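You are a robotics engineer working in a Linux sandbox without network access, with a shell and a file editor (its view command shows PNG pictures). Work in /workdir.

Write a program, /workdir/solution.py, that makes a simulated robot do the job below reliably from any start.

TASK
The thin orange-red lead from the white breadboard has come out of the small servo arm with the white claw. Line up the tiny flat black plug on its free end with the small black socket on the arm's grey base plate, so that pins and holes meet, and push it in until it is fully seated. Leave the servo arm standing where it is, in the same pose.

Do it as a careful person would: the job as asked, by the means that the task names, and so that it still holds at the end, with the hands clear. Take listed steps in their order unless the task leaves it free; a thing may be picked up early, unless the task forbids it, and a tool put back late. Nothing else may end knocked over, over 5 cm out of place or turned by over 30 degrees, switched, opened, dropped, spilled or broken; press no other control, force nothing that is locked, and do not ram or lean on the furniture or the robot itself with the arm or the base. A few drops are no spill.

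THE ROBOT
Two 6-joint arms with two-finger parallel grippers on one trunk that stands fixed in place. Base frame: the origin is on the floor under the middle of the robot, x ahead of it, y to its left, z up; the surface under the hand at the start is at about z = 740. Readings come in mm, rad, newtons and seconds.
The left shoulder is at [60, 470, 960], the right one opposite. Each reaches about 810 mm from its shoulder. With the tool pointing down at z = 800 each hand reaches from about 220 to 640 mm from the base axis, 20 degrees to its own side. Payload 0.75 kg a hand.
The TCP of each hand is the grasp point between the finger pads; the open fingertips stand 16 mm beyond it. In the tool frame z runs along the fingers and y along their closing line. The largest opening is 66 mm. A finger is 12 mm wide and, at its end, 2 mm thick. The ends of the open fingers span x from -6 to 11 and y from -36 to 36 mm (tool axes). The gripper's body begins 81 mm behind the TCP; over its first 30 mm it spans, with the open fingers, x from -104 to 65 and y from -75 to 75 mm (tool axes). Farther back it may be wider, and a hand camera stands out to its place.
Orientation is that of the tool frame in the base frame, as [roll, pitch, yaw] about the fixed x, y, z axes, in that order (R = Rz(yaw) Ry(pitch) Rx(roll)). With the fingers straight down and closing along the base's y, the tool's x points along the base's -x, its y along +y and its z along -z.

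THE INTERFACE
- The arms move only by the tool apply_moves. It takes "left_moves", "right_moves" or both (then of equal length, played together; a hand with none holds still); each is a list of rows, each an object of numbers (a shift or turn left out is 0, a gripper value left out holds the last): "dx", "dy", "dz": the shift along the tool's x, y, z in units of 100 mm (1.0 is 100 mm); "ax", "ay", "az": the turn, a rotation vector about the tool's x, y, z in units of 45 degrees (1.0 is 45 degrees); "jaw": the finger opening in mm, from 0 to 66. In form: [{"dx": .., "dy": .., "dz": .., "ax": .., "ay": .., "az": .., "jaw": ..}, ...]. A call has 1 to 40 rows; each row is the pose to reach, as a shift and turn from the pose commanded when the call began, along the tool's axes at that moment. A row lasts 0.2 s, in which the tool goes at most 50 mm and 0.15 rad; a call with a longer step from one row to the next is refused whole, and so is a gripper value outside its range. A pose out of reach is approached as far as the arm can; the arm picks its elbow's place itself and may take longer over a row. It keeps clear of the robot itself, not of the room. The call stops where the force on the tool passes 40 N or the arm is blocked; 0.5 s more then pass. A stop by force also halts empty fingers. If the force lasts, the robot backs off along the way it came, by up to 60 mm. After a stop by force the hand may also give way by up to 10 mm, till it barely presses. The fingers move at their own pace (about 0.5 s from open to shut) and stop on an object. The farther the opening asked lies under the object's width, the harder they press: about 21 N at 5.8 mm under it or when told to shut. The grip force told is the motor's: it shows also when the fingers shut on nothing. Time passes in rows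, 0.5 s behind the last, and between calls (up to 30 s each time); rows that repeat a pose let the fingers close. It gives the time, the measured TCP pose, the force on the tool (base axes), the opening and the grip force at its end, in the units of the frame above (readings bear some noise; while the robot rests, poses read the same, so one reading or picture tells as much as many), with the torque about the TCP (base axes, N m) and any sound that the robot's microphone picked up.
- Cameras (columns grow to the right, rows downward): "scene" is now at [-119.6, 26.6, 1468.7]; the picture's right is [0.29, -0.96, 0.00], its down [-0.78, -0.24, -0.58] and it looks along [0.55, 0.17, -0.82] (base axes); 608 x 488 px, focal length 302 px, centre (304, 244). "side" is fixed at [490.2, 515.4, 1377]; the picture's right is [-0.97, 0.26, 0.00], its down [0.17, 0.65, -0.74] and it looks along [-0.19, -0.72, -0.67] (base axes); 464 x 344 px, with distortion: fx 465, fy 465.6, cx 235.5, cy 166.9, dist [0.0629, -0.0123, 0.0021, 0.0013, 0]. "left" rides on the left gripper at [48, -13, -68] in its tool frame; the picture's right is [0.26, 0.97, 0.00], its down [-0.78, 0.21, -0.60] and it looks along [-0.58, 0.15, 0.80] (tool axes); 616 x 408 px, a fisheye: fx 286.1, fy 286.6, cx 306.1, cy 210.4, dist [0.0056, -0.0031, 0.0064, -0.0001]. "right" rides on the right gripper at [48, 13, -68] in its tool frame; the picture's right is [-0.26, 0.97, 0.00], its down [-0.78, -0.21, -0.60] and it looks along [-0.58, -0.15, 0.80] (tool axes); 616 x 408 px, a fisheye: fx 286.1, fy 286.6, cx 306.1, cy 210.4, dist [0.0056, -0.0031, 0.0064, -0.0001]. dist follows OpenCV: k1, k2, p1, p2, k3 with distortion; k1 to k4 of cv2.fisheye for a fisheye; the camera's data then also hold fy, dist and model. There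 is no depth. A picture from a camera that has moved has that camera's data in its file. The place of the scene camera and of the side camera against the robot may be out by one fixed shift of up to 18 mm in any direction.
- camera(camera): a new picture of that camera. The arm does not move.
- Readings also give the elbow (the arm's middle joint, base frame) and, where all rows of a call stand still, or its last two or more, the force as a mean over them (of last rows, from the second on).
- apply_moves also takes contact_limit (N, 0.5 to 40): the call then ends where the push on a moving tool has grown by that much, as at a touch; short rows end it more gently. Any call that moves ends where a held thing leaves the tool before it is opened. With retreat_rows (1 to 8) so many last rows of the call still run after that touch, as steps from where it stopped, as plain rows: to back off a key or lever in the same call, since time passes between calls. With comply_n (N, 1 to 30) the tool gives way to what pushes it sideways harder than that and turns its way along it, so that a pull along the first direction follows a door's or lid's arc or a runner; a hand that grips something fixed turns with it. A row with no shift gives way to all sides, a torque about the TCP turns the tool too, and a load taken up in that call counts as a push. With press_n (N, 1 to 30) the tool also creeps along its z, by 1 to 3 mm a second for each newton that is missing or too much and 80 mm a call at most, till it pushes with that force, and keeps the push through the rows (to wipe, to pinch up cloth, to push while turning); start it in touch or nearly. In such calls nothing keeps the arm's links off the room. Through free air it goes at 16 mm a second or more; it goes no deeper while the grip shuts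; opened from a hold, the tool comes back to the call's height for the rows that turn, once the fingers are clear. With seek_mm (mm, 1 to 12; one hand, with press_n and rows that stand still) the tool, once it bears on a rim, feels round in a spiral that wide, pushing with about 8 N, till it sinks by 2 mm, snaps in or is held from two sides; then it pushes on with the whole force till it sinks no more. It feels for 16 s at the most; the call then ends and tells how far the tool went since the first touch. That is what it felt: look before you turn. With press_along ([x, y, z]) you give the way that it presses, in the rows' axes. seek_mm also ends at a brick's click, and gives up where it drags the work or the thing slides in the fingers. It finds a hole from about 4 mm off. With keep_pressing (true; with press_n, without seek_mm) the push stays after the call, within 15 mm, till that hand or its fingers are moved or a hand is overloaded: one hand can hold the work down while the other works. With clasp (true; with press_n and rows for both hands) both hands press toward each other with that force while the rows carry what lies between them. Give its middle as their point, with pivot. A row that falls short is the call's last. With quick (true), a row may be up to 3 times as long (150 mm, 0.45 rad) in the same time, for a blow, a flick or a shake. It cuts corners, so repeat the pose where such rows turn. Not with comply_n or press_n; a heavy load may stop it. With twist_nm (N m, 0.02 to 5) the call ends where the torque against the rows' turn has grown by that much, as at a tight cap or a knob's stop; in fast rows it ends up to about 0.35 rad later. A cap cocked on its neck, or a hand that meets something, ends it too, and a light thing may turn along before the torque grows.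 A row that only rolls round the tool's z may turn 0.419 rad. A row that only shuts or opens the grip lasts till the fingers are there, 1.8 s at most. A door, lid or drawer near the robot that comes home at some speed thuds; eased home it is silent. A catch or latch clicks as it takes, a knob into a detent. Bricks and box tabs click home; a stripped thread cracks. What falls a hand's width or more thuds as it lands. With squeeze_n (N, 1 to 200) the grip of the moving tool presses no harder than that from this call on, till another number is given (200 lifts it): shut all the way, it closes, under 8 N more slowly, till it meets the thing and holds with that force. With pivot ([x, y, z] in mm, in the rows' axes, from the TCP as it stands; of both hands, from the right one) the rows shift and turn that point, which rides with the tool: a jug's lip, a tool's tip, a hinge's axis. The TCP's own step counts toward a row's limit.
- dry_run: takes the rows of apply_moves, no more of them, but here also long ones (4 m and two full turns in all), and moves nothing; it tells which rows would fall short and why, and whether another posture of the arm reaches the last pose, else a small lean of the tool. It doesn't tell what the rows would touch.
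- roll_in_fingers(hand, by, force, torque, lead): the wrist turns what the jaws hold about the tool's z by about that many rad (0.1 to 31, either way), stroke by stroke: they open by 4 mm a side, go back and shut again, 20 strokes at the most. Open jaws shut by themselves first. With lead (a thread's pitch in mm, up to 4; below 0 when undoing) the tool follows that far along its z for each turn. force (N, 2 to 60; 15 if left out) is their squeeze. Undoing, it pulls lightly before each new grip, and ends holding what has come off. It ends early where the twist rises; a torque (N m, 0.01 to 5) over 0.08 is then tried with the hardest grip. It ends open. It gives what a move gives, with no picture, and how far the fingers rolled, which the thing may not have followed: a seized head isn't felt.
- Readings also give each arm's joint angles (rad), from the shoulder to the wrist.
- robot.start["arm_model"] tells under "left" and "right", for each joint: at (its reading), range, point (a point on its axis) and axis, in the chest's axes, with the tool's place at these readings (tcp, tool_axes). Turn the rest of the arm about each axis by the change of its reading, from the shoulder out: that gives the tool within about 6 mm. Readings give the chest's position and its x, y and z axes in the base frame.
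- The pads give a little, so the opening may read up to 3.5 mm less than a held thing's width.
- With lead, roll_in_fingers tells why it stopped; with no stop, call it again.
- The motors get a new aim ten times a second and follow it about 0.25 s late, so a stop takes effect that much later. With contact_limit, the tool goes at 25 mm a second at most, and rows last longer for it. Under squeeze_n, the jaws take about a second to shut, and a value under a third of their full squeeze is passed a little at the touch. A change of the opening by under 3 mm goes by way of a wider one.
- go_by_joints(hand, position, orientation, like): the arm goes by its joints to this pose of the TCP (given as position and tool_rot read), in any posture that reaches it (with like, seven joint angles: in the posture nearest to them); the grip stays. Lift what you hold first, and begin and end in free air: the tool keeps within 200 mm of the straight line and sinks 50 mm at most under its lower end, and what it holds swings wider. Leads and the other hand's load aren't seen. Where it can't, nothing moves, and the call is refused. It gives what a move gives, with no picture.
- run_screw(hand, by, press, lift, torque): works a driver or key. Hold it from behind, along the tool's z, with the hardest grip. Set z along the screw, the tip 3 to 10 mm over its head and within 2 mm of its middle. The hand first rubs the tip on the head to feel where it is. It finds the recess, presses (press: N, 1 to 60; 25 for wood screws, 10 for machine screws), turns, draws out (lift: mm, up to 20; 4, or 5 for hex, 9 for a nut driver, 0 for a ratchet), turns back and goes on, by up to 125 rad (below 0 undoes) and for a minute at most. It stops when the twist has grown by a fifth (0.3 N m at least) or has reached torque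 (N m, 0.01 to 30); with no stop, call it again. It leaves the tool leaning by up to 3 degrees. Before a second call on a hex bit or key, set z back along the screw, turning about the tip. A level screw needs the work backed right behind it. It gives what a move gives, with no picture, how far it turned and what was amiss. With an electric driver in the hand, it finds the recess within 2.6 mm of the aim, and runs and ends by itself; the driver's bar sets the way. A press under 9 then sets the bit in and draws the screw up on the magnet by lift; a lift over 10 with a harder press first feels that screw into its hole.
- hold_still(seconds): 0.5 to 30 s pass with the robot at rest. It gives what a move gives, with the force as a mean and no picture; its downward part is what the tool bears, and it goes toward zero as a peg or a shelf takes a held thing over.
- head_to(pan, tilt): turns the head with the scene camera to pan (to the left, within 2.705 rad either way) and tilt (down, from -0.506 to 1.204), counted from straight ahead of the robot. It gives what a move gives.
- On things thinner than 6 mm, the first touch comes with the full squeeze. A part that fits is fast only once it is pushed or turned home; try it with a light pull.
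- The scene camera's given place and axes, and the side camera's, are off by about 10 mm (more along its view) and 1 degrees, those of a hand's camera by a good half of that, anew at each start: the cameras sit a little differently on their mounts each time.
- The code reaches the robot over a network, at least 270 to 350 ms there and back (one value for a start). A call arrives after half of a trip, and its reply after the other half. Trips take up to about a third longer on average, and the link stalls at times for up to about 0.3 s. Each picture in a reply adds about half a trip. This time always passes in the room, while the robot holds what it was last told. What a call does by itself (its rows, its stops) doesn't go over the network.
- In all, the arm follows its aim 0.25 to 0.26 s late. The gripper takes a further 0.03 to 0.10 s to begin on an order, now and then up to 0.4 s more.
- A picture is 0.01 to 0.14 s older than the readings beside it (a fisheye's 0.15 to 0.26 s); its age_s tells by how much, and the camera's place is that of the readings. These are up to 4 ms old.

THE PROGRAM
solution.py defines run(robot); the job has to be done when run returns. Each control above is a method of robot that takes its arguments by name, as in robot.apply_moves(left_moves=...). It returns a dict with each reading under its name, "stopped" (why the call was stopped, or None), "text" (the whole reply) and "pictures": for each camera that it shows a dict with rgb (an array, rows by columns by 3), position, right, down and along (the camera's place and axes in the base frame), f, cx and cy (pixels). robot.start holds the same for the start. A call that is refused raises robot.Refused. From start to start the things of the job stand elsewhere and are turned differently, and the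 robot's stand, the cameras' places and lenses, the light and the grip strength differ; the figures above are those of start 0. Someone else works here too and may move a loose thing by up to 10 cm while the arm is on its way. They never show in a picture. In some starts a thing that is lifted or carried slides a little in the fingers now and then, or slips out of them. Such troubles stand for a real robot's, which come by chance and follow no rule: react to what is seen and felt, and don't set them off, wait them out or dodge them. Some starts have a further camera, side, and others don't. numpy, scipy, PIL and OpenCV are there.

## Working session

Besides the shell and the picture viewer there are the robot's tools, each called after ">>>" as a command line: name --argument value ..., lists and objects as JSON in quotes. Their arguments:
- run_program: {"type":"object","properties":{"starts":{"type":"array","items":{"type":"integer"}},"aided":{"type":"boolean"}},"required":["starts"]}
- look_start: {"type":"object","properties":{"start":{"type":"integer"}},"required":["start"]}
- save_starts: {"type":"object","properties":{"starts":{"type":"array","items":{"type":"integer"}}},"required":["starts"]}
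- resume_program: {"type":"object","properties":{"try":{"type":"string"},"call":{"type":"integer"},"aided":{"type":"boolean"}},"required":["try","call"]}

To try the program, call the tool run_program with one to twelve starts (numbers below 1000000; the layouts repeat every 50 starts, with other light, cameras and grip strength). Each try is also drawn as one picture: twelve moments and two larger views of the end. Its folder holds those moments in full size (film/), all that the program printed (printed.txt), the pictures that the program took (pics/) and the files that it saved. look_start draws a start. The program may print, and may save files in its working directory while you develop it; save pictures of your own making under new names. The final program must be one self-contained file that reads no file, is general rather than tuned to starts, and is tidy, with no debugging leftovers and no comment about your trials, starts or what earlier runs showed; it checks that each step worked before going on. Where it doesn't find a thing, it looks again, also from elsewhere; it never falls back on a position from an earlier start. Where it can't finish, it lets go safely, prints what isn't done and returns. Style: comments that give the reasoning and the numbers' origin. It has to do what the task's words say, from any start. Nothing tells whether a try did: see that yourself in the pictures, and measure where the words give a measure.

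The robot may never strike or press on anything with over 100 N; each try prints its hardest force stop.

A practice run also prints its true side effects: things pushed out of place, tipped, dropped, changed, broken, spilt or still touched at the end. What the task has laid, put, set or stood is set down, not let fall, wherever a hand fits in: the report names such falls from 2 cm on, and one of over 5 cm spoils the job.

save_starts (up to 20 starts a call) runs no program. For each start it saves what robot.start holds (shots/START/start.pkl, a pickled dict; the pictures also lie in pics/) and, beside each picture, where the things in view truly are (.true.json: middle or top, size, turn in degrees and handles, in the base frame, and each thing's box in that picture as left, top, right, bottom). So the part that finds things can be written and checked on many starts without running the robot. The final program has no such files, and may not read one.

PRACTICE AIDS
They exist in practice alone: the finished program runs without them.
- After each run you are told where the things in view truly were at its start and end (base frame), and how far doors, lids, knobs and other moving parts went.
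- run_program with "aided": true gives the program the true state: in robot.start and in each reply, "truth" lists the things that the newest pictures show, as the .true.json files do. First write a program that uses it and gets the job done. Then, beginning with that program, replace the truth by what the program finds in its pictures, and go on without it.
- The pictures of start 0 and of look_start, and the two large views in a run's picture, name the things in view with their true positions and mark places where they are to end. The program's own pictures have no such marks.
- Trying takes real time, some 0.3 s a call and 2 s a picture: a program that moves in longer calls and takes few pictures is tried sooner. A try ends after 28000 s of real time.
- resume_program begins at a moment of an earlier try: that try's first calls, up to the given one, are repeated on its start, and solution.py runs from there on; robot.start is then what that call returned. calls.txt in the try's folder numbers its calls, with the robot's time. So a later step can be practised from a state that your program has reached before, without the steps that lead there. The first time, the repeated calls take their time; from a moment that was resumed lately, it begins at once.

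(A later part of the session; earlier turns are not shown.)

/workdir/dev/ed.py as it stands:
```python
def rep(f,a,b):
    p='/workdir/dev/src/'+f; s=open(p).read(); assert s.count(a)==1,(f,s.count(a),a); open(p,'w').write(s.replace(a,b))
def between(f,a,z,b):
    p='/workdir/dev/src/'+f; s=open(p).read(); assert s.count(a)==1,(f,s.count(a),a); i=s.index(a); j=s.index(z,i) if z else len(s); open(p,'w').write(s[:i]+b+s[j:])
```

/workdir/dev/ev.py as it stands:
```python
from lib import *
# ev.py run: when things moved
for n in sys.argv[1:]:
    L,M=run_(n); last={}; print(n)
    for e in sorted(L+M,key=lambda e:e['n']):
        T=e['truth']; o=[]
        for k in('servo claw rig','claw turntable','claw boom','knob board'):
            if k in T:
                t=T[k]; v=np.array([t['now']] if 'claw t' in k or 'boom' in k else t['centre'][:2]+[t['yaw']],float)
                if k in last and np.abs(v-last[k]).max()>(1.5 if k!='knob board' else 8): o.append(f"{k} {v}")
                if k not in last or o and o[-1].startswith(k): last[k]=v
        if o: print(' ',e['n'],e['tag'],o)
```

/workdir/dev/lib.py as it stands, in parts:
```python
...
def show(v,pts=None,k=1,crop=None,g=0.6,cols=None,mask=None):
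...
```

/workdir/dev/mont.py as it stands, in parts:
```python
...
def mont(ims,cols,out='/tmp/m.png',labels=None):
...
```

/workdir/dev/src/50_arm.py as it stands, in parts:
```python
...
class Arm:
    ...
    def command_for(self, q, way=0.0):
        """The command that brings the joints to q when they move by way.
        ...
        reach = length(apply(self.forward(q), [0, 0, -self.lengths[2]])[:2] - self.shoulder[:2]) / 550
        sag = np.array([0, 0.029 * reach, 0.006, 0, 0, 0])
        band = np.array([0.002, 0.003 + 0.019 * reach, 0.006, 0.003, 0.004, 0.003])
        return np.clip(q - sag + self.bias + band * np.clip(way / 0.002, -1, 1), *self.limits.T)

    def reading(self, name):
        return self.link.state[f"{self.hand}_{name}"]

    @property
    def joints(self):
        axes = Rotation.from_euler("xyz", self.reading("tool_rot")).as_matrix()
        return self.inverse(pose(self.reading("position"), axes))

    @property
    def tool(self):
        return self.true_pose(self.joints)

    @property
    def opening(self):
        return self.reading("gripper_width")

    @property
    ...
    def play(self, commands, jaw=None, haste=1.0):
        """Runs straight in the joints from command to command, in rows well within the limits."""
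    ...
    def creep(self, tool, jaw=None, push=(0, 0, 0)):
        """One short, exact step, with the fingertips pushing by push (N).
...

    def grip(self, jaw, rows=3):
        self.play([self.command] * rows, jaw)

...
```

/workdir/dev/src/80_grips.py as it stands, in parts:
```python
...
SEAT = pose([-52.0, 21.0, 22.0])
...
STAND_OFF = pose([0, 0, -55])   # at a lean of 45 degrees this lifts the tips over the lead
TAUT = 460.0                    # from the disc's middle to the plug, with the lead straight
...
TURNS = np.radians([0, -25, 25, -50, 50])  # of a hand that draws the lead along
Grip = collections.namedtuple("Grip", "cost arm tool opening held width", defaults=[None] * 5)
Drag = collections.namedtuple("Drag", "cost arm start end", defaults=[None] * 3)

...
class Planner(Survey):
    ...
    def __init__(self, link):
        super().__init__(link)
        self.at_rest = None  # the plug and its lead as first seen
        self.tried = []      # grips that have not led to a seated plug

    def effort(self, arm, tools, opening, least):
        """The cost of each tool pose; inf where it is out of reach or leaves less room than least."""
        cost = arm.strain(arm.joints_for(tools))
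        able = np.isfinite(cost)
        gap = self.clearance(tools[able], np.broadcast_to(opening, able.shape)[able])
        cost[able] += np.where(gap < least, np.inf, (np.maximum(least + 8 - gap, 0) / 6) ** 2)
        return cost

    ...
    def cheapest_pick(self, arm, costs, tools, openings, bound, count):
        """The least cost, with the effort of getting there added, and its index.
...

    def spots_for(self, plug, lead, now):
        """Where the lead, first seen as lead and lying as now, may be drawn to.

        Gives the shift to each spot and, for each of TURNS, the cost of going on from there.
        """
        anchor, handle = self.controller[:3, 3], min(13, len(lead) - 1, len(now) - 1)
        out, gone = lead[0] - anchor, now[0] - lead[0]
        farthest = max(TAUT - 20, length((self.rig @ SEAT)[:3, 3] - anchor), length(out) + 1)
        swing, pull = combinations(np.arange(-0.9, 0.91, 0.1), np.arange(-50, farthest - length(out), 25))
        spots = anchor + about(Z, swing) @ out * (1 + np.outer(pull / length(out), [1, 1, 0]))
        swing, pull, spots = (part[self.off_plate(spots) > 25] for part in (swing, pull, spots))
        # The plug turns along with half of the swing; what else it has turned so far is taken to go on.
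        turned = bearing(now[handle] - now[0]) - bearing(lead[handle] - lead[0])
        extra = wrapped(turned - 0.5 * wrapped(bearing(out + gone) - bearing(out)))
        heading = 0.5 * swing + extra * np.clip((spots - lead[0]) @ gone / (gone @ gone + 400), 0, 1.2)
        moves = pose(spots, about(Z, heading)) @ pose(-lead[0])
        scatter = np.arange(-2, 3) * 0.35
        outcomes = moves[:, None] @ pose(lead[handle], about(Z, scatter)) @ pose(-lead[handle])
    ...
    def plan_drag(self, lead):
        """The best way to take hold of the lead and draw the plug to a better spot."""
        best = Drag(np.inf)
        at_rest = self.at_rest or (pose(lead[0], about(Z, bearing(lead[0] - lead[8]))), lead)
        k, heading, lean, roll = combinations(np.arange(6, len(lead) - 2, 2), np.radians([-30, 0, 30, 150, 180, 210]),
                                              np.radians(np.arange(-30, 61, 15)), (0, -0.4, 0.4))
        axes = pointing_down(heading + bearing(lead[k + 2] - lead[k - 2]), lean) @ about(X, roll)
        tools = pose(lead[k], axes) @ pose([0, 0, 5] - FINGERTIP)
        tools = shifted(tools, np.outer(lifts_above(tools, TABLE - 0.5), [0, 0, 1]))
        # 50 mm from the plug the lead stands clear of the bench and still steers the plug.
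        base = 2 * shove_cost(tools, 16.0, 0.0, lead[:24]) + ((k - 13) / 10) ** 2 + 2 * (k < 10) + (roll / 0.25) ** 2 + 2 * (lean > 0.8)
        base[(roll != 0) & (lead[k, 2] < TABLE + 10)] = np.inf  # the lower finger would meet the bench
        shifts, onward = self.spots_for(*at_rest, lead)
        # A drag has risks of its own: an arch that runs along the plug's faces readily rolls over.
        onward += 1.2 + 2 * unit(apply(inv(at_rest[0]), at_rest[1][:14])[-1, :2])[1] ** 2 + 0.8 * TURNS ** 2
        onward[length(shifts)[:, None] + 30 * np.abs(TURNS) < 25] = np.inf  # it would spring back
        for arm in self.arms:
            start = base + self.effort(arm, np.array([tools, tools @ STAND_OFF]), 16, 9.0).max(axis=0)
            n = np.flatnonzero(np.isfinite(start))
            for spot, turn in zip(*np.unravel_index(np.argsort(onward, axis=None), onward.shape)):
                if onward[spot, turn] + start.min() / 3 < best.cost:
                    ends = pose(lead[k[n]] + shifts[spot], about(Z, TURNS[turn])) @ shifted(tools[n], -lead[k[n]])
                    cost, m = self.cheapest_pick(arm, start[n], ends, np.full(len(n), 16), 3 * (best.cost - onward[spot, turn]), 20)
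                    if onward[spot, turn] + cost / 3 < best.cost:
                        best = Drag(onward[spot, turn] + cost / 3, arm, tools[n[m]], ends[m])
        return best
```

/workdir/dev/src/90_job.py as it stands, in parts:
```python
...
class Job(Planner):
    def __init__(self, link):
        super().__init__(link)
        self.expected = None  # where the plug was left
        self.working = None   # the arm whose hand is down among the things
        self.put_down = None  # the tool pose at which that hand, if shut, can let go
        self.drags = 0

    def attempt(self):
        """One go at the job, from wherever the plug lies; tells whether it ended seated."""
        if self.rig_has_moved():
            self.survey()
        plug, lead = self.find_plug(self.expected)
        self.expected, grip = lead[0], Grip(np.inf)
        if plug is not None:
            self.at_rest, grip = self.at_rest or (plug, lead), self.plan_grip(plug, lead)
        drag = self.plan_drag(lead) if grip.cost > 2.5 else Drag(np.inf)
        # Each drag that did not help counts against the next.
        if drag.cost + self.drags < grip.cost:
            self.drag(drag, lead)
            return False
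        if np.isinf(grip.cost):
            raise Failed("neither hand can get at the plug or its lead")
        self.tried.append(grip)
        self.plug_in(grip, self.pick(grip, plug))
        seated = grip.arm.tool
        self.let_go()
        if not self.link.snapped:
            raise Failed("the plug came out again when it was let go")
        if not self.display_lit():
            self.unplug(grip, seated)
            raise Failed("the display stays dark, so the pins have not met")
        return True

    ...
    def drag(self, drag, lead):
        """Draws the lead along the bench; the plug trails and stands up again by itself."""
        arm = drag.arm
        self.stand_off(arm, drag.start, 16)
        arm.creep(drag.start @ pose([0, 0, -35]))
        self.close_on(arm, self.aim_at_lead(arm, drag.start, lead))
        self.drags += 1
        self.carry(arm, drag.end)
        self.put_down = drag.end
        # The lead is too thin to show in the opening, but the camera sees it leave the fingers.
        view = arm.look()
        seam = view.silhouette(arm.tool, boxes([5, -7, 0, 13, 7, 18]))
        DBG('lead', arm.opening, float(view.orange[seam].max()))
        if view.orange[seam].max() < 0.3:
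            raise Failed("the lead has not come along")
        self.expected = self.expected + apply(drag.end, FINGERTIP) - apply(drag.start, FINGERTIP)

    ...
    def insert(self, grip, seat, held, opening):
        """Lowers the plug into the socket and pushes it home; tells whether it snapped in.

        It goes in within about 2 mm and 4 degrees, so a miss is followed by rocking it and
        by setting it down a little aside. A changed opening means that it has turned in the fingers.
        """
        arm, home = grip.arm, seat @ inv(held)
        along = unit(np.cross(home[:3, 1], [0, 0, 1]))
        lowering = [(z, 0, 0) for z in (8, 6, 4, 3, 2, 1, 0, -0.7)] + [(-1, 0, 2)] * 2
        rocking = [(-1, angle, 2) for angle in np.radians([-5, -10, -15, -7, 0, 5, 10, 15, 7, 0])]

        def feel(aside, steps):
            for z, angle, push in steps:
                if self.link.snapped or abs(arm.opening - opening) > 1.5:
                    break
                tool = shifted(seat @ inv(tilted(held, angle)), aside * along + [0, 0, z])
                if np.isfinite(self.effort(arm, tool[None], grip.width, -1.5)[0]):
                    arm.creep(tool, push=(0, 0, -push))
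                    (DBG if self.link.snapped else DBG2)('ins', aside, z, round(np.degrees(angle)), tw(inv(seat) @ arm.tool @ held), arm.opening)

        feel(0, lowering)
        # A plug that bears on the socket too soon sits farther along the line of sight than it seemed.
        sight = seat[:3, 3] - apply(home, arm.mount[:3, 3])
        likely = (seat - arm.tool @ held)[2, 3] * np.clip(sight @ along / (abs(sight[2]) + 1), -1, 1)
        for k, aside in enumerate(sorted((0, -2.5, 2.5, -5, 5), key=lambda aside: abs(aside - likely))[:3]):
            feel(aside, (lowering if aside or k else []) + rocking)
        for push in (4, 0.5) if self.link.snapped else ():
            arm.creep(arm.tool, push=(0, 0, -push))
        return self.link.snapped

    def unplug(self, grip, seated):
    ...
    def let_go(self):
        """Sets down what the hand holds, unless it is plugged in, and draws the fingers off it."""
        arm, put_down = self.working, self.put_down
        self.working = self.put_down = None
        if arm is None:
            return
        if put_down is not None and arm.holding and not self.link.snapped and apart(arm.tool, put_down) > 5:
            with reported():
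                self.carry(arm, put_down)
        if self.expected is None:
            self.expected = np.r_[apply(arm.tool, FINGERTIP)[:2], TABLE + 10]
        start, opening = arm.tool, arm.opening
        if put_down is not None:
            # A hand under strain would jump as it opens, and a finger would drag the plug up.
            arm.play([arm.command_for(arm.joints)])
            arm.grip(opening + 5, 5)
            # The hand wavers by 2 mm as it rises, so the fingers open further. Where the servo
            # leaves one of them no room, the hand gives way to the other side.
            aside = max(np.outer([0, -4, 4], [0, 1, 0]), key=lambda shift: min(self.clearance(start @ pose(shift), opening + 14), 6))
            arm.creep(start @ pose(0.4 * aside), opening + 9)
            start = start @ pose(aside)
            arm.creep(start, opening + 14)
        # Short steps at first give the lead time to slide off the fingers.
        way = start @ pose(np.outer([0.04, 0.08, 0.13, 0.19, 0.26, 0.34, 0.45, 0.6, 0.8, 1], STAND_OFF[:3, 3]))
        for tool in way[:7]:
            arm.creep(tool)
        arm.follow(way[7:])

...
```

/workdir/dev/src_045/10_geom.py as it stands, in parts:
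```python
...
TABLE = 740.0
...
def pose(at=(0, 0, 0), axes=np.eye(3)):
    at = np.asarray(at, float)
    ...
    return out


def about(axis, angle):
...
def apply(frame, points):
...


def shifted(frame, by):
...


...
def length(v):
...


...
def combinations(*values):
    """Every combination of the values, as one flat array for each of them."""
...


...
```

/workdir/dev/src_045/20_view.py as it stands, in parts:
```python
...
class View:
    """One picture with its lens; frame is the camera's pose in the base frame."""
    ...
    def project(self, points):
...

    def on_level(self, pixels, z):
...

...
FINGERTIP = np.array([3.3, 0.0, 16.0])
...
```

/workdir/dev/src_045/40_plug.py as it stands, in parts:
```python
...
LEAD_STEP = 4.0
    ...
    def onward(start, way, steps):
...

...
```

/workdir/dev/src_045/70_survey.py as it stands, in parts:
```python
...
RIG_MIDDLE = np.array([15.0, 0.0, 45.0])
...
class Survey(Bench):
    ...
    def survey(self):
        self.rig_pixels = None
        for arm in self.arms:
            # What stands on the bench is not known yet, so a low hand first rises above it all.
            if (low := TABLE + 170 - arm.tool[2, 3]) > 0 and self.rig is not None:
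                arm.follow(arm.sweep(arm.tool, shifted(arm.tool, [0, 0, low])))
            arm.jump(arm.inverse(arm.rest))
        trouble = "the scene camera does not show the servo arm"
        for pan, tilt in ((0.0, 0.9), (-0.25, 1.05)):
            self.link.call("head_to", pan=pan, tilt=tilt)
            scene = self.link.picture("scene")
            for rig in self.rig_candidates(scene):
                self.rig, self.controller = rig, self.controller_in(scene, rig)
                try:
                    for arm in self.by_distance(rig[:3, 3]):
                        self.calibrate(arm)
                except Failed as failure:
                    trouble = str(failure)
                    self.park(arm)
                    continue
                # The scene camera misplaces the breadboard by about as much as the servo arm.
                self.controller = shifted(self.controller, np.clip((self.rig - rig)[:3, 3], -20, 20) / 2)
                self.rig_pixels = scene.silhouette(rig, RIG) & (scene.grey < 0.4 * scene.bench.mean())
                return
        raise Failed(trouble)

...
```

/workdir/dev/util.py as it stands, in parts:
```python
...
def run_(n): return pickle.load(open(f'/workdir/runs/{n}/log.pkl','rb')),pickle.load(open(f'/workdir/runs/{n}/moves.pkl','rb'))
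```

```bash
cd /workdir/dev; python - <<'E'
from ed import *
rep('70_survey.py','''                # The scene camera misplaces the breadboard by about as much as the servo arm.
                self.controller = shifted(self.controller, np.clip((self.rig - rig)[:3, 3], -20, 20) / 2)
''','''                # The scene camera misplaces the disc by as many pixels as the servo arm.
                off = np.clip(scene.project(apply(self.rig, RIG_MIDDLE)) - scene.project(apply(rig, RIG_MIDDLE)), -15, 15)
                self.controller = pose(scene.on_level(scene.project(self.controller[:3, 3]) + off, TABLE))
''')
rep('80_grips.py','''        self.tried = []      # grips that have not led to a seated plug
''','''        self.tried = []      # grips that have not led to a seated plug
        self.drags = []      # drags that have been tried
''')
rep('80_grips.py','''    def spots_for(self''','''    @property
    def farthest(self):
        """How far from the breadboard the plug may be taken: no farther than the lead or the job calls for."""
        return max(TAUT - 20, length((self.rig @ SEAT - self.controller)[:3, 3]))

    def spots_for(self''')
rep('80_grips.py','''        farthest = max(TAUT - 20, length((self.rig @ SEAT)[:3, 3] - anchor), length(out) + 1)
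        swing, pull = combinations(np.arange(-0.9, 0.91, 0.1), np.arange(-50, farthest - length(out), 25))
''','''        swing, pull = combinations(np.arange(-0.9, 0.91, 0.1), np.arange(-50, max(self.farthest - length(out), 1), 25))
''')
between('80_grips.py','''        for arm in self.arms:
            start = base''',None,'''        onward += sum(2.0 * (length(shifts - old.shift) < 50)[:, None] for old in self.drags)
        for arm in self.arms:
            start = base + self.effort(arm, np.array([tools, tools @ STAND_OFF]), 16, 9.0).max(axis=0)
            n = np.flatnonzero(np.isfinite(start))
            for spot, turn in zip(*np.unravel_index(np.argsort(onward, axis=None), onward.shape)):
                if onward[spot, turn] + start.min() / 3 < best.cost:
                    places = lead[k[n]] + shifts[spot]
                    ends = pose(places, about(Z, TURNS[turn])) @ shifted(tools[n], -lead[k[n]])
                    towed = np.maximum(length(places - self.controller[:3, 3]) + LEAD_STEP * k[n] - self.farthest - 10, 0)
                    cost, m = self.cheapest_pick(arm, start[n] + (towed / 12) ** 2 + np.where(towed > 40, np.inf, 0),
                                                 ends, np.full(len(n), 16), 3 * (best.cost - onward[spot, turn]), 20)
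                    if onward[spot, turn] + cost / 3 < best.cost:
                        best = Drag(onward[spot, turn] + cost / 3, arm, tools[n[m]], ends[m], shifts[spot])
        return best
''')
rep('80_grips.py','"cost arm start end", defaults=[None] * 3','"cost arm start end shift", defaults=[None] * 4')
rep('90_job.py','''        self.drags = 0
''','')
rep('90_job.py','drag.cost + self.drags < grip.cost','drag.cost + len(self.drags) < grip.cost')
rep('90_job.py','''        self.drags += 1
''','')
rep('90_job.py','''        arm = drag.arm
        self.stand_off''','''        arm = drag.arm
        self.drags.append(drag)
        self.stand_off''')
rep('90_job.py','self.expected + apply(drag.end, FINGERTIP) - apply(drag.start, FINGERTIP)','self.expected + drag.shift')
rep('90_job.py','''        for push in (4, 0.5) if self.link.snapped else ():
            arm.creep(arm.tool, push=(0, 0, -push))
        return self.link.snapped
''','''        return self.link.snapped and self.push_home(arm)

    def push_home(self, arm):
        """Presses the plug right down; tells whether it stays in once the hand goes slack.

        It snaps in up to 2 mm above its seat, and pops out again if the hand keeps it there.
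        """
        for _ in range(3):
            for push in (4, 8, 8, 3, 0.5):
                arm.creep(arm.tool, push=(0, 0, -push))
            arm.slacken()
            if self.link.snapped:
                break
        return self.link.snapped
''')
rep('90_job.py','''            arm.play([arm.command_for(arm.joints)])
''','''            arm.slacken()
''')
rep('50_arm.py','''    def grip(self''','''    def slacken(self):
        self.play([self.command_for(self.joints)] * 3)

    def grip(self''')
E
./mk.sh
```

```text
1817 ../solution.py
```

>>> run_program --starts '[107,200,203,205,215,213]' --aided true

```text
start 107: the program ran to its end; ended at 318 s after 140 calls; force stops 0; side effects: none; picture: runs/048_start107/film.png
truly, at the start (base frame, mm): servo lead rig plug middle [501.0, 182.0, 746.0], turned -157.0 degrees; servo claw rig middle [433.0, 1.0, 765.0], turned 112.0 degrees; claw turntable middle [436.0, 2.0, 815.0], turned to -0.0 degrees (shut -75.0, open 75.0); claw finger middle [399.0, 137.0, 828.0], turned to 17.5 degrees (shut 0.0, open 35.0); claw thumb middle [363.0, 122.0, 828.0], turned to 17.5 degrees (shut 0.0, open 35.0); claw boom middle [424.0, 48.0, 826.0], turned to -0.0 degrees (shut -25.0, open 50.0); claw wrist middle [401.0, 96.0, 815.0], turned to 0.0 degrees (shut -75.0, open 75.0); pan knob middle [524.0, 319.0, 769.0], turned to 0.0 degrees (shut -150.0, open 150.0); roll knob middle [544.0, 294.0, 769.0], turned to -0.0 degrees (shut -150.0, open 150.0); tilt knob middle [563.0, 269.0, 769.0], turned to -50.0 degrees (shut -150.0, open 150.0); knob board middle [572.0, 287.0, 760.0], turned -52.0 degrees; crocodile clip middle [600.0, 362.0, 800.0], turned -142.0 degrees; claw wire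 middle [616.0, 344.0, 798.0]; roll wire middle [603.0, 366.0, 793.0]; pan wire middle [605.0, 365.0, 794.0]; tilt wire middle [649.0, 330.0, 801.0]
truly, at the end (base frame, mm): servo lead rig plug middle [433.0, -55.0, 762.0], turned 105.0 degrees; servo claw rig middle [433.0, 1.0, 765.0], turned 112.0 degrees; crocodile clip middle [589.0, 357.0, 800.0], turned -150.0 degrees; stripboard middle [525.0, -595.0, 748.0], turned -84.0 degrees; knob board middle [554.0, 285.0, 760.0], turned -57.0 degrees; pliers middle [607.0, -615.0, 748.0], turned -94.0 degrees; weight disc middle [649.0, 363.0, 768.0], turned -102.0 degrees; breadboard middle [674.0, 354.0, 806.0], turned -150.0 degrees; claw finger middle [400.0, 137.0, 828.0], turned to 17.5 degrees (shut 0.0, open 35.0); crocodile clip middle [636.0, 276.0, 793.0], turned -150.0 degrees; claw thumb middle [363.0, 122.0, 828.0], turned to 17.5 degrees (shut 0.0, open 35.0); fibreboard base plate middle [682.0, 451.0, 742.0], turned -113.0 degrees; servo lead middle [540.0, 147.0, 789.0]; claw wrist middle [401.0, 96.0, 815.0], turned to 0.1 degrees (shut -75.0, open 75.0); test cube middle [700.0, -335.0, 748.0], turned -78.0 degrees; screw dish middle [730.0, -410.0, 753.0], turned -90.0 degrees
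truly, parts that move: claw turntable turns from -75 (shut) to 75 (open) degrees: -0 at the start, -0 to -0 on the way, 0 at the end; claw finger turns from 0 (shut) to 35 (open) degrees: 17.5 at the start, 17.5 to 17.5 on the way, 17.5 at the end; claw thumb turns from 0 (shut) to 35 (open) degrees: 17.5 at the start, 17.5 to 17.5 on the way, 17.5 at the end; claw boom turns from -25 (shut) to 50 (open) degrees: -0 at the start, -0.1 to -0 on the way, -0.1 at the end; claw wrist turns from -75 (shut) to 75 (open) degrees: 0 at the start, 0 to 0.1 on the way, 0.1 at the end; pan knob turns from -150 (shut) to 150 (open) degrees: 0 at the start, 0 to 0 on the way, -0 at the end; roll knob turns from -150 (shut) to 150 (open) degrees: -0 at the start, -0 to -0 on the way, -0 at the end; tilt knob turns from -150 (shut) to 150 (open) degrees: -50 at the start, -50 to -50 on the way, -50 at the end
stored s.pkl 33
[43] [496.9 178.1 746.2] yaw -157 tilt 0 46 grip none
aim [0. 0. 0.] 1.04
lead 1.2 1.0
dragged 7.54 left [-235.   -78.1] 0.0
[84] [301.8 132.7 747.7] yaw -160 tilt 23 9 grip 4.4 right w3 lean 33 open 19
slack 11.97
  [117] ['heard: snap']
ins 0 -0.7 0 [ 0.7 -0.5  0.1 -0.1  0.2  0.1] 2.0
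END 140 317.3 TRUE [433.0, -55.0, 762.0] inrig [-51.9  21.   22. ] yaw 105.0 tilt 0

start 200: the program ran to its end; ended at 278 s after 132 calls; force stops 0; side effects: none; picture: runs/048_start200/film.png
truly, at the start (base frame, mm): servo lead rig plug middle [517.0, 95.0, 746.0], turned 15.0 degrees; servo claw rig middle [414.0, -9.0, 765.0], turned -151.0 degrees; claw thumb middle [303.0, -95.0, 828.0], turned to 17.5 degrees (shut 0.0, open 35.0); claw boom middle [369.0, -24.0, 826.0], turned to -0.0 degrees (shut -25.0, open 50.0); claw wrist middle [324.0, -53.0, 815.0], turned to 0.0 degrees (shut -75.0, open 75.0); claw finger middle [284.0, -60.0, 828.0], turned to 17.5 degrees (shut 0.0, open 35.0); claw turntable middle [412.0, -6.0, 815.0], turned to -0.0 degrees (shut -75.0, open 75.0); knob board middle [572.0, 237.0, 760.0], turned -52.0 degrees; crocodile clip middle [600.0, 312.0, 800.0], turned -142.0 degrees; claw wire middle [616.0, 294.0, 798.0]; roll wire middle [603.0, 316.0, 793.0]; pan wire middle [605.0, 315.0, 794.0]; tilt wire middle [649.0, 280.0, 801.0]; crocodile clip middle [659.0, 238.0, 793.0], turned -142.0 degrees; servo lead middle [631.0, 162.0, 757.0]; weight disc middle [649.0, 313.0, 768.0], turned -102.0 degrees
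truly, at the end (base frame, mm): servo lead rig plug middle [470.0, -2.0, 762.0], turned -157.0 degrees; servo claw rig middle [414.0, -9.0, 765.0], turned -151.0 degrees; crocodile clip middle [600.0, 312.0, 800.0], turned -142.0 degrees; pan knob middle [524.0, 269.0, 769.0], turned to 0.0 degrees (shut -150.0, open 150.0); stripboard middle [525.0, -645.0, 748.0], turned -84.0 degrees; pan wire middle [605.0, 315.0, 794.0]; pliers middle [607.0, -666.0, 748.0], turned -94.0 degrees; weight disc middle [649.0, 313.0, 768.0], turned -102.0 degrees; knob board middle [572.0, 237.0, 760.0], turned -52.0 degrees; breadboard middle [684.0, 321.0, 806.0], turned -142.0 degrees; fibreboard base plate middle [682.0, 401.0, 742.0], turned -113.0 degrees; claw thumb middle [303.0, -95.0, 828.0], turned to 17.5 degrees (shut 0.0, open 35.0); test cube middle [700.0, -385.0, 748.0], turned -78.0 degrees; crocodile clip middle [658.0, 238.0, 793.0], turned -142.0 degrees; screw dish middle [730.0, -460.0, 753.0], turned -90.0 degrees; claw finger middle [284.0, -60.0, 828.0], turned to 17.5 degrees (shut 0.0, open 35.0)
truly, parts that move: claw thumb turns from 0 (shut) to 35 (open) degrees: 17.5 at the start, 17.5 to 17.5 on the way, 17.5 at the end; claw boom turns from -25 (shut) to 50 (open) degrees: -0 at the start, -0.1 to -0 on the way, -0.1 at the end; claw wrist turns from -75 (shut) to 75 (open) degrees: 0 at the start, 0 to 0 on the way, 0 at the end; claw finger turns from 0 (shut) to 35 (open) degrees: 17.5 at the start, 17.5 to 17.5 on the way, 17.5 at the end; claw turntable turns from -75 (shut) to 75 (open) degrees: -0 at the start, -0 to -0 on the way, 0 at the end; claw knob turns from -150 (shut) to 150 (open) degrees: 0 at the start, 0 to 0 on the way, 0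 at the end; pan knob turns from -150 (shut) to 150 (open) degrees: 0 at the start, 0 to 0 on the way, 0 at the end; roll knob turns from -150 (shut) to 150 (open) degrees: -0 at the start, -0 to -0 on the way, -0 at the end
stored s.pkl 31
[41] [517.5  95.  745. ] yaw 10 tilt 0 46 grip 7.7 left w3 lean -7 open 25
aim [0. 0. 0.] 1.0
lead 0.6 1.0
dragged 5.48 left [-98.9 154.6] 0.0
[79] [413.8 253.7 745.1] yaw 24 tilt 4 46 grip 3.0 left w3 lean -28 open 11
  [110] ['heard: snap']
ins 0 0 0 [-0.1  0.2  1.2  0.  -0.  -0.1] 2.2
END 132 277.4 TRUE [470.0, -2.0, 762.0] inrig [-52.4  21.   22. ] yaw -157.0 tilt 0

start 203: the program ran to its end; ended at 278 s after 131 calls; force stops 0; side effects: none; picture: runs/048_start203/film.png
truly, at the start (base frame, mm): servo lead rig plug middle [422.0, -70.0, 746.0], turned 41.0 degrees; servo claw rig middle [468.0, -194.0, 765.0], turned 42.0 degrees; claw turntable middle [470.0, -197.0, 815.0], turned to -0.0 degrees (shut -75.0, open 75.0); claw boom middle [509.0, -170.0, 826.0], turned to -0.0 degrees (shut -25.0, open 50.0); claw thumb middle [559.0, -87.0, 828.0], turned to 17.5 degrees (shut 0.0, open 35.0); claw wrist middle [547.0, -132.0, 815.0], turned to 0.0 degrees (shut -75.0, open 75.0); servo lead middle [543.0, 103.0, 766.0]; claw finger middle [585.0, -117.0, 828.0], turned to 17.5 degrees (shut 0.0, open 35.0); tilt knob middle [563.0, 169.0, 769.0], turned to -50.0 degrees (shut -150.0, open 150.0); roll knob middle [544.0, 194.0, 769.0], turned to -0.0 degrees (shut -150.0, open 150.0); pan knob middle [524.0, 219.0, 769.0], turned to 0.0 degrees (shut -150.0, open 150.0); knob board middle [572.0, 187.0, 760.0], turned -52.0 degrees; crocodile clip middle [600.0, 262.0, 800.0], turned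 -142.0 degrees; claw wire middle [616.0, 244.0, 798.0]; crocodile clip middle [659.0, 188.0, 793.0], turned -142.0 degrees; roll wire middle [603.0, 266.0, 793.0]
truly, at the end (base frame, mm): servo lead rig plug middle [415.0, -213.0, 762.0], turned 35.0 degrees; servo claw rig middle [468.0, -194.0, 765.0], turned 42.0 degrees; claw turntable middle [470.0, -197.0, 815.0], turned to -0.0 degrees (shut -75.0, open 75.0); pan knob middle [492.0, 210.0, 769.0], turned to -0.0 degrees (shut -150.0, open 150.0); crocodile clip middle [577.0, 228.0, 801.0], turned -159.0 degrees; stripboard middle [525.0, -695.0, 748.0], turned -84.0 degrees; claw boom middle [509.0, -170.0, 826.0], turned to -0.1 degrees (shut -25.0, open 50.0); roll wire middle [581.0, 231.0, 794.0]; pan wire middle [583.0, 230.0, 794.0]; claw wire middle [587.0, 207.0, 799.0]; roll knob middle [504.0, 180.0, 769.0], turned to -0.0 degrees (shut -150.0, open 150.0); test cube middle [700.0, -435.0, 748.0], turned -78.0 degrees; weight disc middle [649.0, 263.0, 768.0], turned -102.0 degrees; pliers middle [607.0, -716.0, 748.0], turned -94.0 degrees; fibreboard base plate middle [682.0, 351.0, 742.0], turned -113.0 degrees; tilt knob middle [515.0, 151.0, 769.0], turned to -50.0 degrees (shut -150.0, open 150.0)
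truly, parts that move: claw turntable turns from -75 (shut) to 75 (open) degrees: -0 at the start, -0 to -0 on the way, -0 at the end; claw boom turns from -25 (shut) to 50 (open) degrees: -0 at the start, -0.1 to -0 on the way, -0.1 at the end; claw thumb turns from 0 (shut) to 35 (open) degrees: 17.5 at the start, 17.5 to 17.5 on the way, 17.5 at the end; claw wrist turns from -75 (shut) to 75 (open) degrees: 0 at the start, 0 to 0 on the way, 0 at the end; claw finger turns from 0 (shut) to 35 (open) degrees: 17.5 at the start, 17.5 to 17.5 on the way, 17.5 at the end; tilt knob turns from -150 (shut) to 150 (open) degrees: -50 at the start, -50 to -50 on the way, -50 at the end; roll knob turns from -150 (shut) to 150 (open) degrees: -0 at the start, -0 to -0 on the way, -0 at the end; pan knob turns from -150 (shut) to 150 (open) degrees: 0 at the start, 0 to 0 on the way, -0 at the end
stored s.pkl 30
[40] [416.9 -71.1 746.8] yaw 41 tilt 4 46 grip 5.9 right w12 lean 12 open 20
aim [ 0. -1. -0.] 1.03
lead 0.6 1.0
dragged 5.36 left [-89.5  90.3] 0.0
[78] [319.9  15.3 745.6] yaw -3 tilt 8 46 grip 2.6 right w3 lean 45 open 14
slack 11.98
  [109] ['heard: snap']
ins 0 1 0 [-0.5  0.6  0.8  0.1 -0.2  0.3] 2.2
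END 131 277.9 TRUE [415.0, -213.0, 762.0] inrig [-52.1  21.3  22. ] yaw 35.0 tilt 0

start 205: the program ran to its end; ended at 317 s after 133 calls; force stops 0; side effects: none; picture: runs/048_start205/film.png
truly, at the start (base frame, mm): servo lead rig plug middle [381.0, 77.0, 746.0], turned 31.0 degrees; servo claw rig middle [359.0, -158.0, 765.0], turned 98.0 degrees; claw finger middle [359.0, -18.0, 828.0], turned to 17.5 degrees (shut 0.0, open 35.0); claw thumb middle [319.0, -24.0, 828.0], turned to 17.5 degrees (shut 0.0, open 35.0); claw wrist middle [351.0, -58.0, 815.0], turned to 0.0 degrees (shut -75.0, open 75.0); claw boom middle [361.0, -111.0, 826.0], turned to -0.0 degrees (shut -25.0, open 50.0); claw turntable middle [363.0, -158.0, 815.0], turned to -0.0 degrees (shut -75.0, open 75.0); roll knob middle [494.0, 244.0, 769.0], turned to -0.0 degrees (shut -150.0, open 150.0); pan knob middle [474.0, 269.0, 769.0], turned to 0.0 degrees (shut -150.0, open 150.0); tilt knob middle [513.0, 219.0, 769.0], turned to -50.0 degrees (shut -150.0, open 150.0); servo lead middle [543.0, 157.0, 761.0]; knob board middle [522.0, 237.0, 760.0], turned -52.0 degrees; crocodile clip middle [550.0, 312.0, 800.0], turned -142.0 degrees; claw wire middle [566.0, 294.0, 798.0]; roll wire middle [553.0, 316.0, 793.0]; pan wire middle [555.0, 315.0, 794.0]
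truly, at the end (base frame, mm): servo lead rig plug middle [346.0, -213.0, 762.0], turned 98.0 degrees; servo claw rig middle [359.0, -158.0, 765.0], turned 98.0 degrees; stripboard middle [475.0, -645.0, 748.0], turned -84.0 degrees; pliers middle [557.0, -666.0, 748.0], turned -94.0 degrees; claw turntable middle [363.0, -158.0, 815.0], turned to 0.0 degrees (shut -75.0, open 75.0); weight disc middle [599.0, 313.0, 768.0], turned -102.0 degrees; fibreboard base plate middle [632.0, 401.0, 742.0], turned -113.0 degrees; test cube middle [650.0, -385.0, 748.0], turned -78.0 degrees; crocodile clip middle [558.0, 229.0, 778.0], turned -178.0 degrees; screw dish middle [680.0, -460.0, 753.0], turned -90.0 degrees; knob board middle [484.0, 187.0, 762.0], turned -88.0 degrees; claw boom middle [361.0, -111.0, 826.0], turned to -0.1 degrees (shut -25.0, open 50.0); pen middle [730.0, -600.0, 745.0], turned -80.0 degrees; crocodile clip middle [559.0, 135.0, 770.0], turned -178.0 degrees; claw wrist middle [351.0, -58.0, 815.0], turned to 0.0 degrees (shut -75.0, open 75.0)
truly, parts that move: claw finger turns from 0 (shut) to 35 (open) degrees: 17.5 at the start, 17.5 to 17.5 on the way, 17.5 at the end; claw thumb turns from 0 (shut) to 35 (open) degrees: 17.5 at the start, 17.5 to 17.5 on the way, 17.5 at the end; claw wrist turns from -75 (shut) to 75 (open) degrees: 0 at the start, 0 to 0 on the way, 0 at the end; claw boom turns from -25 (shut) to 50 (open) degrees: -0 at the start, -0.1 to -0 on the way, -0.1 at the end; claw turntable turns from -75 (shut) to 75 (open) degrees: -0 at the start, -0 to -0 on the way, 0 at the end; roll knob turns from -150 (shut) to 150 (open) degrees: -0 at the start, -0 to -0 on the way, -0 at the end; pan knob turns from -150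 (shut) to 150 (open) degrees: 0 at the start, 0 to 0 on the way, 0 at the end; tilt knob turns from -150 (shut) to 150 (open) degrees: -50 at the start, -50 to -50 on the way, -50 at the end
stored s.pkl 30
[40] [380.3  71.8 745.1] yaw 31 tilt 3 46 grip none
aim [0. 0. 0.] 0.96
lead 0.2 1.0
dragged 5.88 left [178.3 -72. ] 50.0
[78] [526.2  -6.  747.4] yaw 81 tilt 25 46 grip 3.1 right w3 lean 24 open 17
slack 11.26
  [111] ['heard: snap']
ins 0 -0.7 0 [ 0.8 -0.2 -0.3  0.1 -0.   0.2] 2.2
END 133 317.2 TRUE [346.0, -213.0, 762.0] inrig [-52.7  20.5  22. ] yaw 98.0 tilt 0

start 215: the program ran to its end; ended at 180 s after 92 calls; force stops 0; side effects: none; picture: runs/048_start215/film.png
truly, at the start (base frame, mm): servo lead rig plug middle [320.0, 96.0, 746.0], turned -55.0 degrees; servo claw rig middle [473.0, -77.0, 765.0], turned -105.0 degrees; claw boom middle [452.0, -120.0, 826.0], turned to -0.0 degrees (shut -25.0, open 50.0); claw finger middle [418.0, -206.0, 828.0], turned to 17.5 degrees (shut 0.0, open 35.0); claw wrist middle [441.0, -172.0, 815.0], turned to 0.0 degrees (shut -75.0, open 75.0); claw turntable middle [470.0, -76.0, 815.0], turned to -0.0 degrees (shut -75.0, open 75.0); claw thumb middle [457.0, -216.0, 828.0], turned to 17.5 degrees (shut 0.0, open 35.0); servo lead middle [527.0, 222.0, 765.0]; claw knob middle [583.0, 244.0, 769.0], turned to 0.0 degrees (shut -150.0, open 150.0); knob board middle [572.0, 287.0, 760.0], turned -52.0 degrees; crocodile clip middle [600.0, 362.0, 800.0], turned -142.0 degrees; claw wire middle [616.0, 344.0, 798.0]; roll wire middle [603.0, 366.0, 793.0]; pan wire middle [605.0, 365.0, 794.0]; crocodile clip middle [659.0, 288.0, 793.0], turned -142.0 degrees; tilt wire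 middle [649.0, 330.0, 801.0]
truly, at the end (base frame, mm): servo lead rig plug middle [506.0, -32.0, 762.0], turned -111.0 degrees; servo claw rig middle [473.0, -77.0, 765.0], turned -105.0 degrees; stripboard middle [525.0, -595.0, 748.0], turned -84.0 degrees; claw thumb middle [456.0, -216.0, 828.0], turned to 17.5 degrees (shut 0.0, open 35.0); claw finger middle [418.0, -206.0, 828.0], turned to 17.5 degrees (shut 0.0, open 35.0); crocodile clip middle [600.0, 362.0, 800.0], turned -142.0 degrees; pan wire middle [605.0, 365.0, 794.0]; claw wrist middle [441.0, -172.0, 815.0], turned to 0.1 degrees (shut -75.0, open 75.0); pliers middle [607.0, -616.0, 748.0], turned -94.0 degrees; knob board middle [572.0, 287.0, 760.0], turned -52.0 degrees; weight disc middle [649.0, 363.0, 768.0], turned -102.0 degrees; breadboard middle [684.0, 371.0, 806.0], turned -142.0 degrees; claw knob middle [583.0, 244.0, 769.0], turned to -0.0 degrees (shut -150.0, open 150.0); crocodile clip middle [658.0, 288.0, 793.0], turned -142.0 degrees; claw boom middle [452.0, -120.0, 826.0], turned to -0.2 degrees (shut -25.0, open 50.0); fibreboard base plate middle [682.0, 451.0, 742.0], turned -113.0 degrees
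truly, parts that move: claw boom turns from -25 (shut) to 50 (open) degrees: -0 at the start, -0.2 to -0 on the way, -0.2 at the end; claw finger turns from 0 (shut) to 35 (open) degrees: 17.5 at the start, 17.5 to 17.5 on the way, 17.5 at the end; claw wrist turns from -75 (shut) to 75 (open) degrees: 0 at the start, 0 to 0.1 on the way, 0.1 at the end; claw turntable turns from -75 (shut) to 75 (open) degrees: -0 at the start, -0.4 to 0.1 on the way, -0.4 at the end; claw thumb turns from 0 (shut) to 35 (open) degrees: 17.5 at the start, 17.5 to 17.5 on the way, 17.5 at the end; claw knob turns from -150 (shut) to 150 (open) degrees: 0 at the start, 0 to 0 on the way, -0 at the end; tilt knob turns from -150 (shut) to 150 (open) degrees: -50 at the start, -50 to -50 on the way, -50 at the end; pan knob turns from -150 (shut) to 150 (open) degrees: 0 at the start, 0 to 0 on the way, 0 at the end
stored s.pkl 31
[41] [320.2  95.2 745.6] yaw -54 tilt 34 29 grip 4.7 left w3 lean -15 open 19
  [69] ['heard: snap']
ins 0 2 0 [ 0.6 -0.2  2.1  0.1 -0.1 -0.4] 2.2
END 92 179.3 TRUE [506.0, -32.0, 762.0] inrig [-52.   20.2  22. ] yaw -111.0 tilt 0

start 213: the program ran to its end; ended at 203 s after 93 calls; force stops 0; side effects: none; picture: runs/048_start213/film.png
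truly, at the start (base frame, mm): servo lead rig plug middle [334.0, -57.0, 747.0], turned 102.0 degrees; servo claw rig middle [459.0, -60.0, 765.0], turned -50.0 degrees; claw turntable middle [456.0, -62.0, 815.0], turned to -0.0 degrees (shut -75.0, open 75.0); claw boom middle [482.0, -102.0, 826.0], turned to -0.0 degrees (shut -25.0, open 50.0); claw finger middle [533.0, -179.0, 828.0], turned to 17.5 degrees (shut 0.0, open 35.0); claw wrist middle [518.0, -141.0, 815.0], turned to 0.0 degrees (shut -75.0, open 75.0); claw thumb middle [563.0, -154.0, 828.0], turned to 17.5 degrees (shut 0.0, open 35.0); servo lead middle [536.0, 91.0, 766.0]; pan knob middle [524.0, 219.0, 769.0], turned to 0.0 degrees (shut -150.0, open 150.0); roll knob middle [544.0, 194.0, 769.0], turned to -0.0 degrees (shut -150.0, open 150.0); tilt knob middle [563.0, 169.0, 769.0], turned to -50.0 degrees (shut -150.0, open 150.0); knob board middle [572.0, 187.0, 760.0], turned -52.0 degrees; crocodile clip middle [600.0, 262.0, 800.0], turned -142.0 degrees; claw wire middle [616.0, 244.0, 798.0]; roll wire middle [603.0, 266.0, 793.0]; pan wire middle [605.0, 265.0, 794.0]
truly, at the end (base frame, mm): servo lead rig plug middle [442.0, -7.0, 762.0], turned -50.0 degrees; servo claw rig middle [459.0, -60.0, 765.0], turned -50.0 degrees; stripboard middle [525.0, -695.0, 748.0], turned -84.0 degrees; crocodile clip middle [600.0, 262.0, 800.0], turned -142.0 degrees; claw finger middle [533.0, -179.0, 828.0], turned to 17.5 degrees (shut 0.0, open 35.0); roll wire middle [603.0, 266.0, 793.0]; pan wire middle [605.0, 265.0, 794.0]; pan knob middle [524.0, 219.0, 769.0], turned to 0.0 degrees (shut -150.0, open 150.0); claw wire middle [616.0, 244.0, 798.0]; roll knob middle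 [544.0, 194.0, 769.0], turned to 0.0 degrees (shut -150.0, open 150.0); claw wrist middle [518.0, -141.0, 815.0], turned to 0.0 degrees (shut -75.0, open 75.0); claw thumb middle [563.0, -154.0, 828.0], turned to 17.5 degrees (shut 0.0, open 35.0); pliers middle [607.0, -716.0, 748.0], turned -94.0 degrees; test cube middle [700.0, -435.0, 748.0], turned -78.0 degrees; weight disc middle [649.0, 263.0, 768.0], turned -102.0 degrees; tilt wire middle [649.0, 230.0, 801.0]
truly, parts that move: claw turntable turns from -75 (shut) to 75 (open) degrees: -0 at the start, -0 to -0 on the way, -0 at the end; claw boom turns from -25 (shut) to 50 (open) degrees: -0 at the start, -0.1 to -0 on the way, -0.1 at the end; claw finger turns from 0 (shut) to 35 (open) degrees: 17.5 at the start, 17.5 to 17.5 on the way, 17.5 at the end; claw wrist turns from -75 (shut) to 75 (open) degrees: 0 at the start, 0 to 0 on the way, 0 at the end; claw thumb turns from 0 (shut) to 35 (open) degrees: 17.5 at the start, 17.5 to 17.5 on the way, 17.5 at the end; pan knob turns from -150 (shut) to 150 (open) degrees: 0 at the start, 0 to 0 on the way, 0 at the end; roll knob turns from -150 (shut) to 150 (open) degrees: -0 at the start, -0 to -0 on the way, 0 at the end; tilt knob turns from -150 (shut) to 150 (open) degrees: -50 at the start, -50 to -50 on the way, -50 at the end
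stored s.pkl 30
[41] [335.3 -58.3 746. ] yaw 101 tilt 8 25 grip 6.9 right w3 lean 16 open 19
  [71] ['heard: snap']
ins 0 1 0 [-0.5 -0.6  0.2 -0.   0.   0.2] 2.2
END 93 202.7 TRUE [442.0, -7.0, 762.0] inrig [-51.5  21.   22. ] yaw -50.0 tilt 0
```

```bash
cd /workdir/dev; python - <<'E'
from lib import *
L,M=run_('048_start205'); ims=[]
S=[e for e in L if e['cam']=='scene']
v=View(S[0]['pic']); c=v.project(np.array([500,80,760.])); crop=(c[0]-90,c[1]-60,c[0]+110,c[1]+70)
ims.append(show(v,k=3.2,crop=crop,g=0.9))
f=sorted(glob.glob('/workdir/runs/048_start205/film/*'))[-1]; v.rgb=cv2.imread(f)[:,:,::-1].astype(np.float32); ims.append(show(v,k=3.2,crop=crop,g=0.9))
mont(ims,2,'/tmp/a.png')
E
python ev.py 048_start205
```

```text
048_start205
  98 follow ['knob board [494. 190. -84.]']
  100 follow ['knob board [484. 187. -88.]']
```

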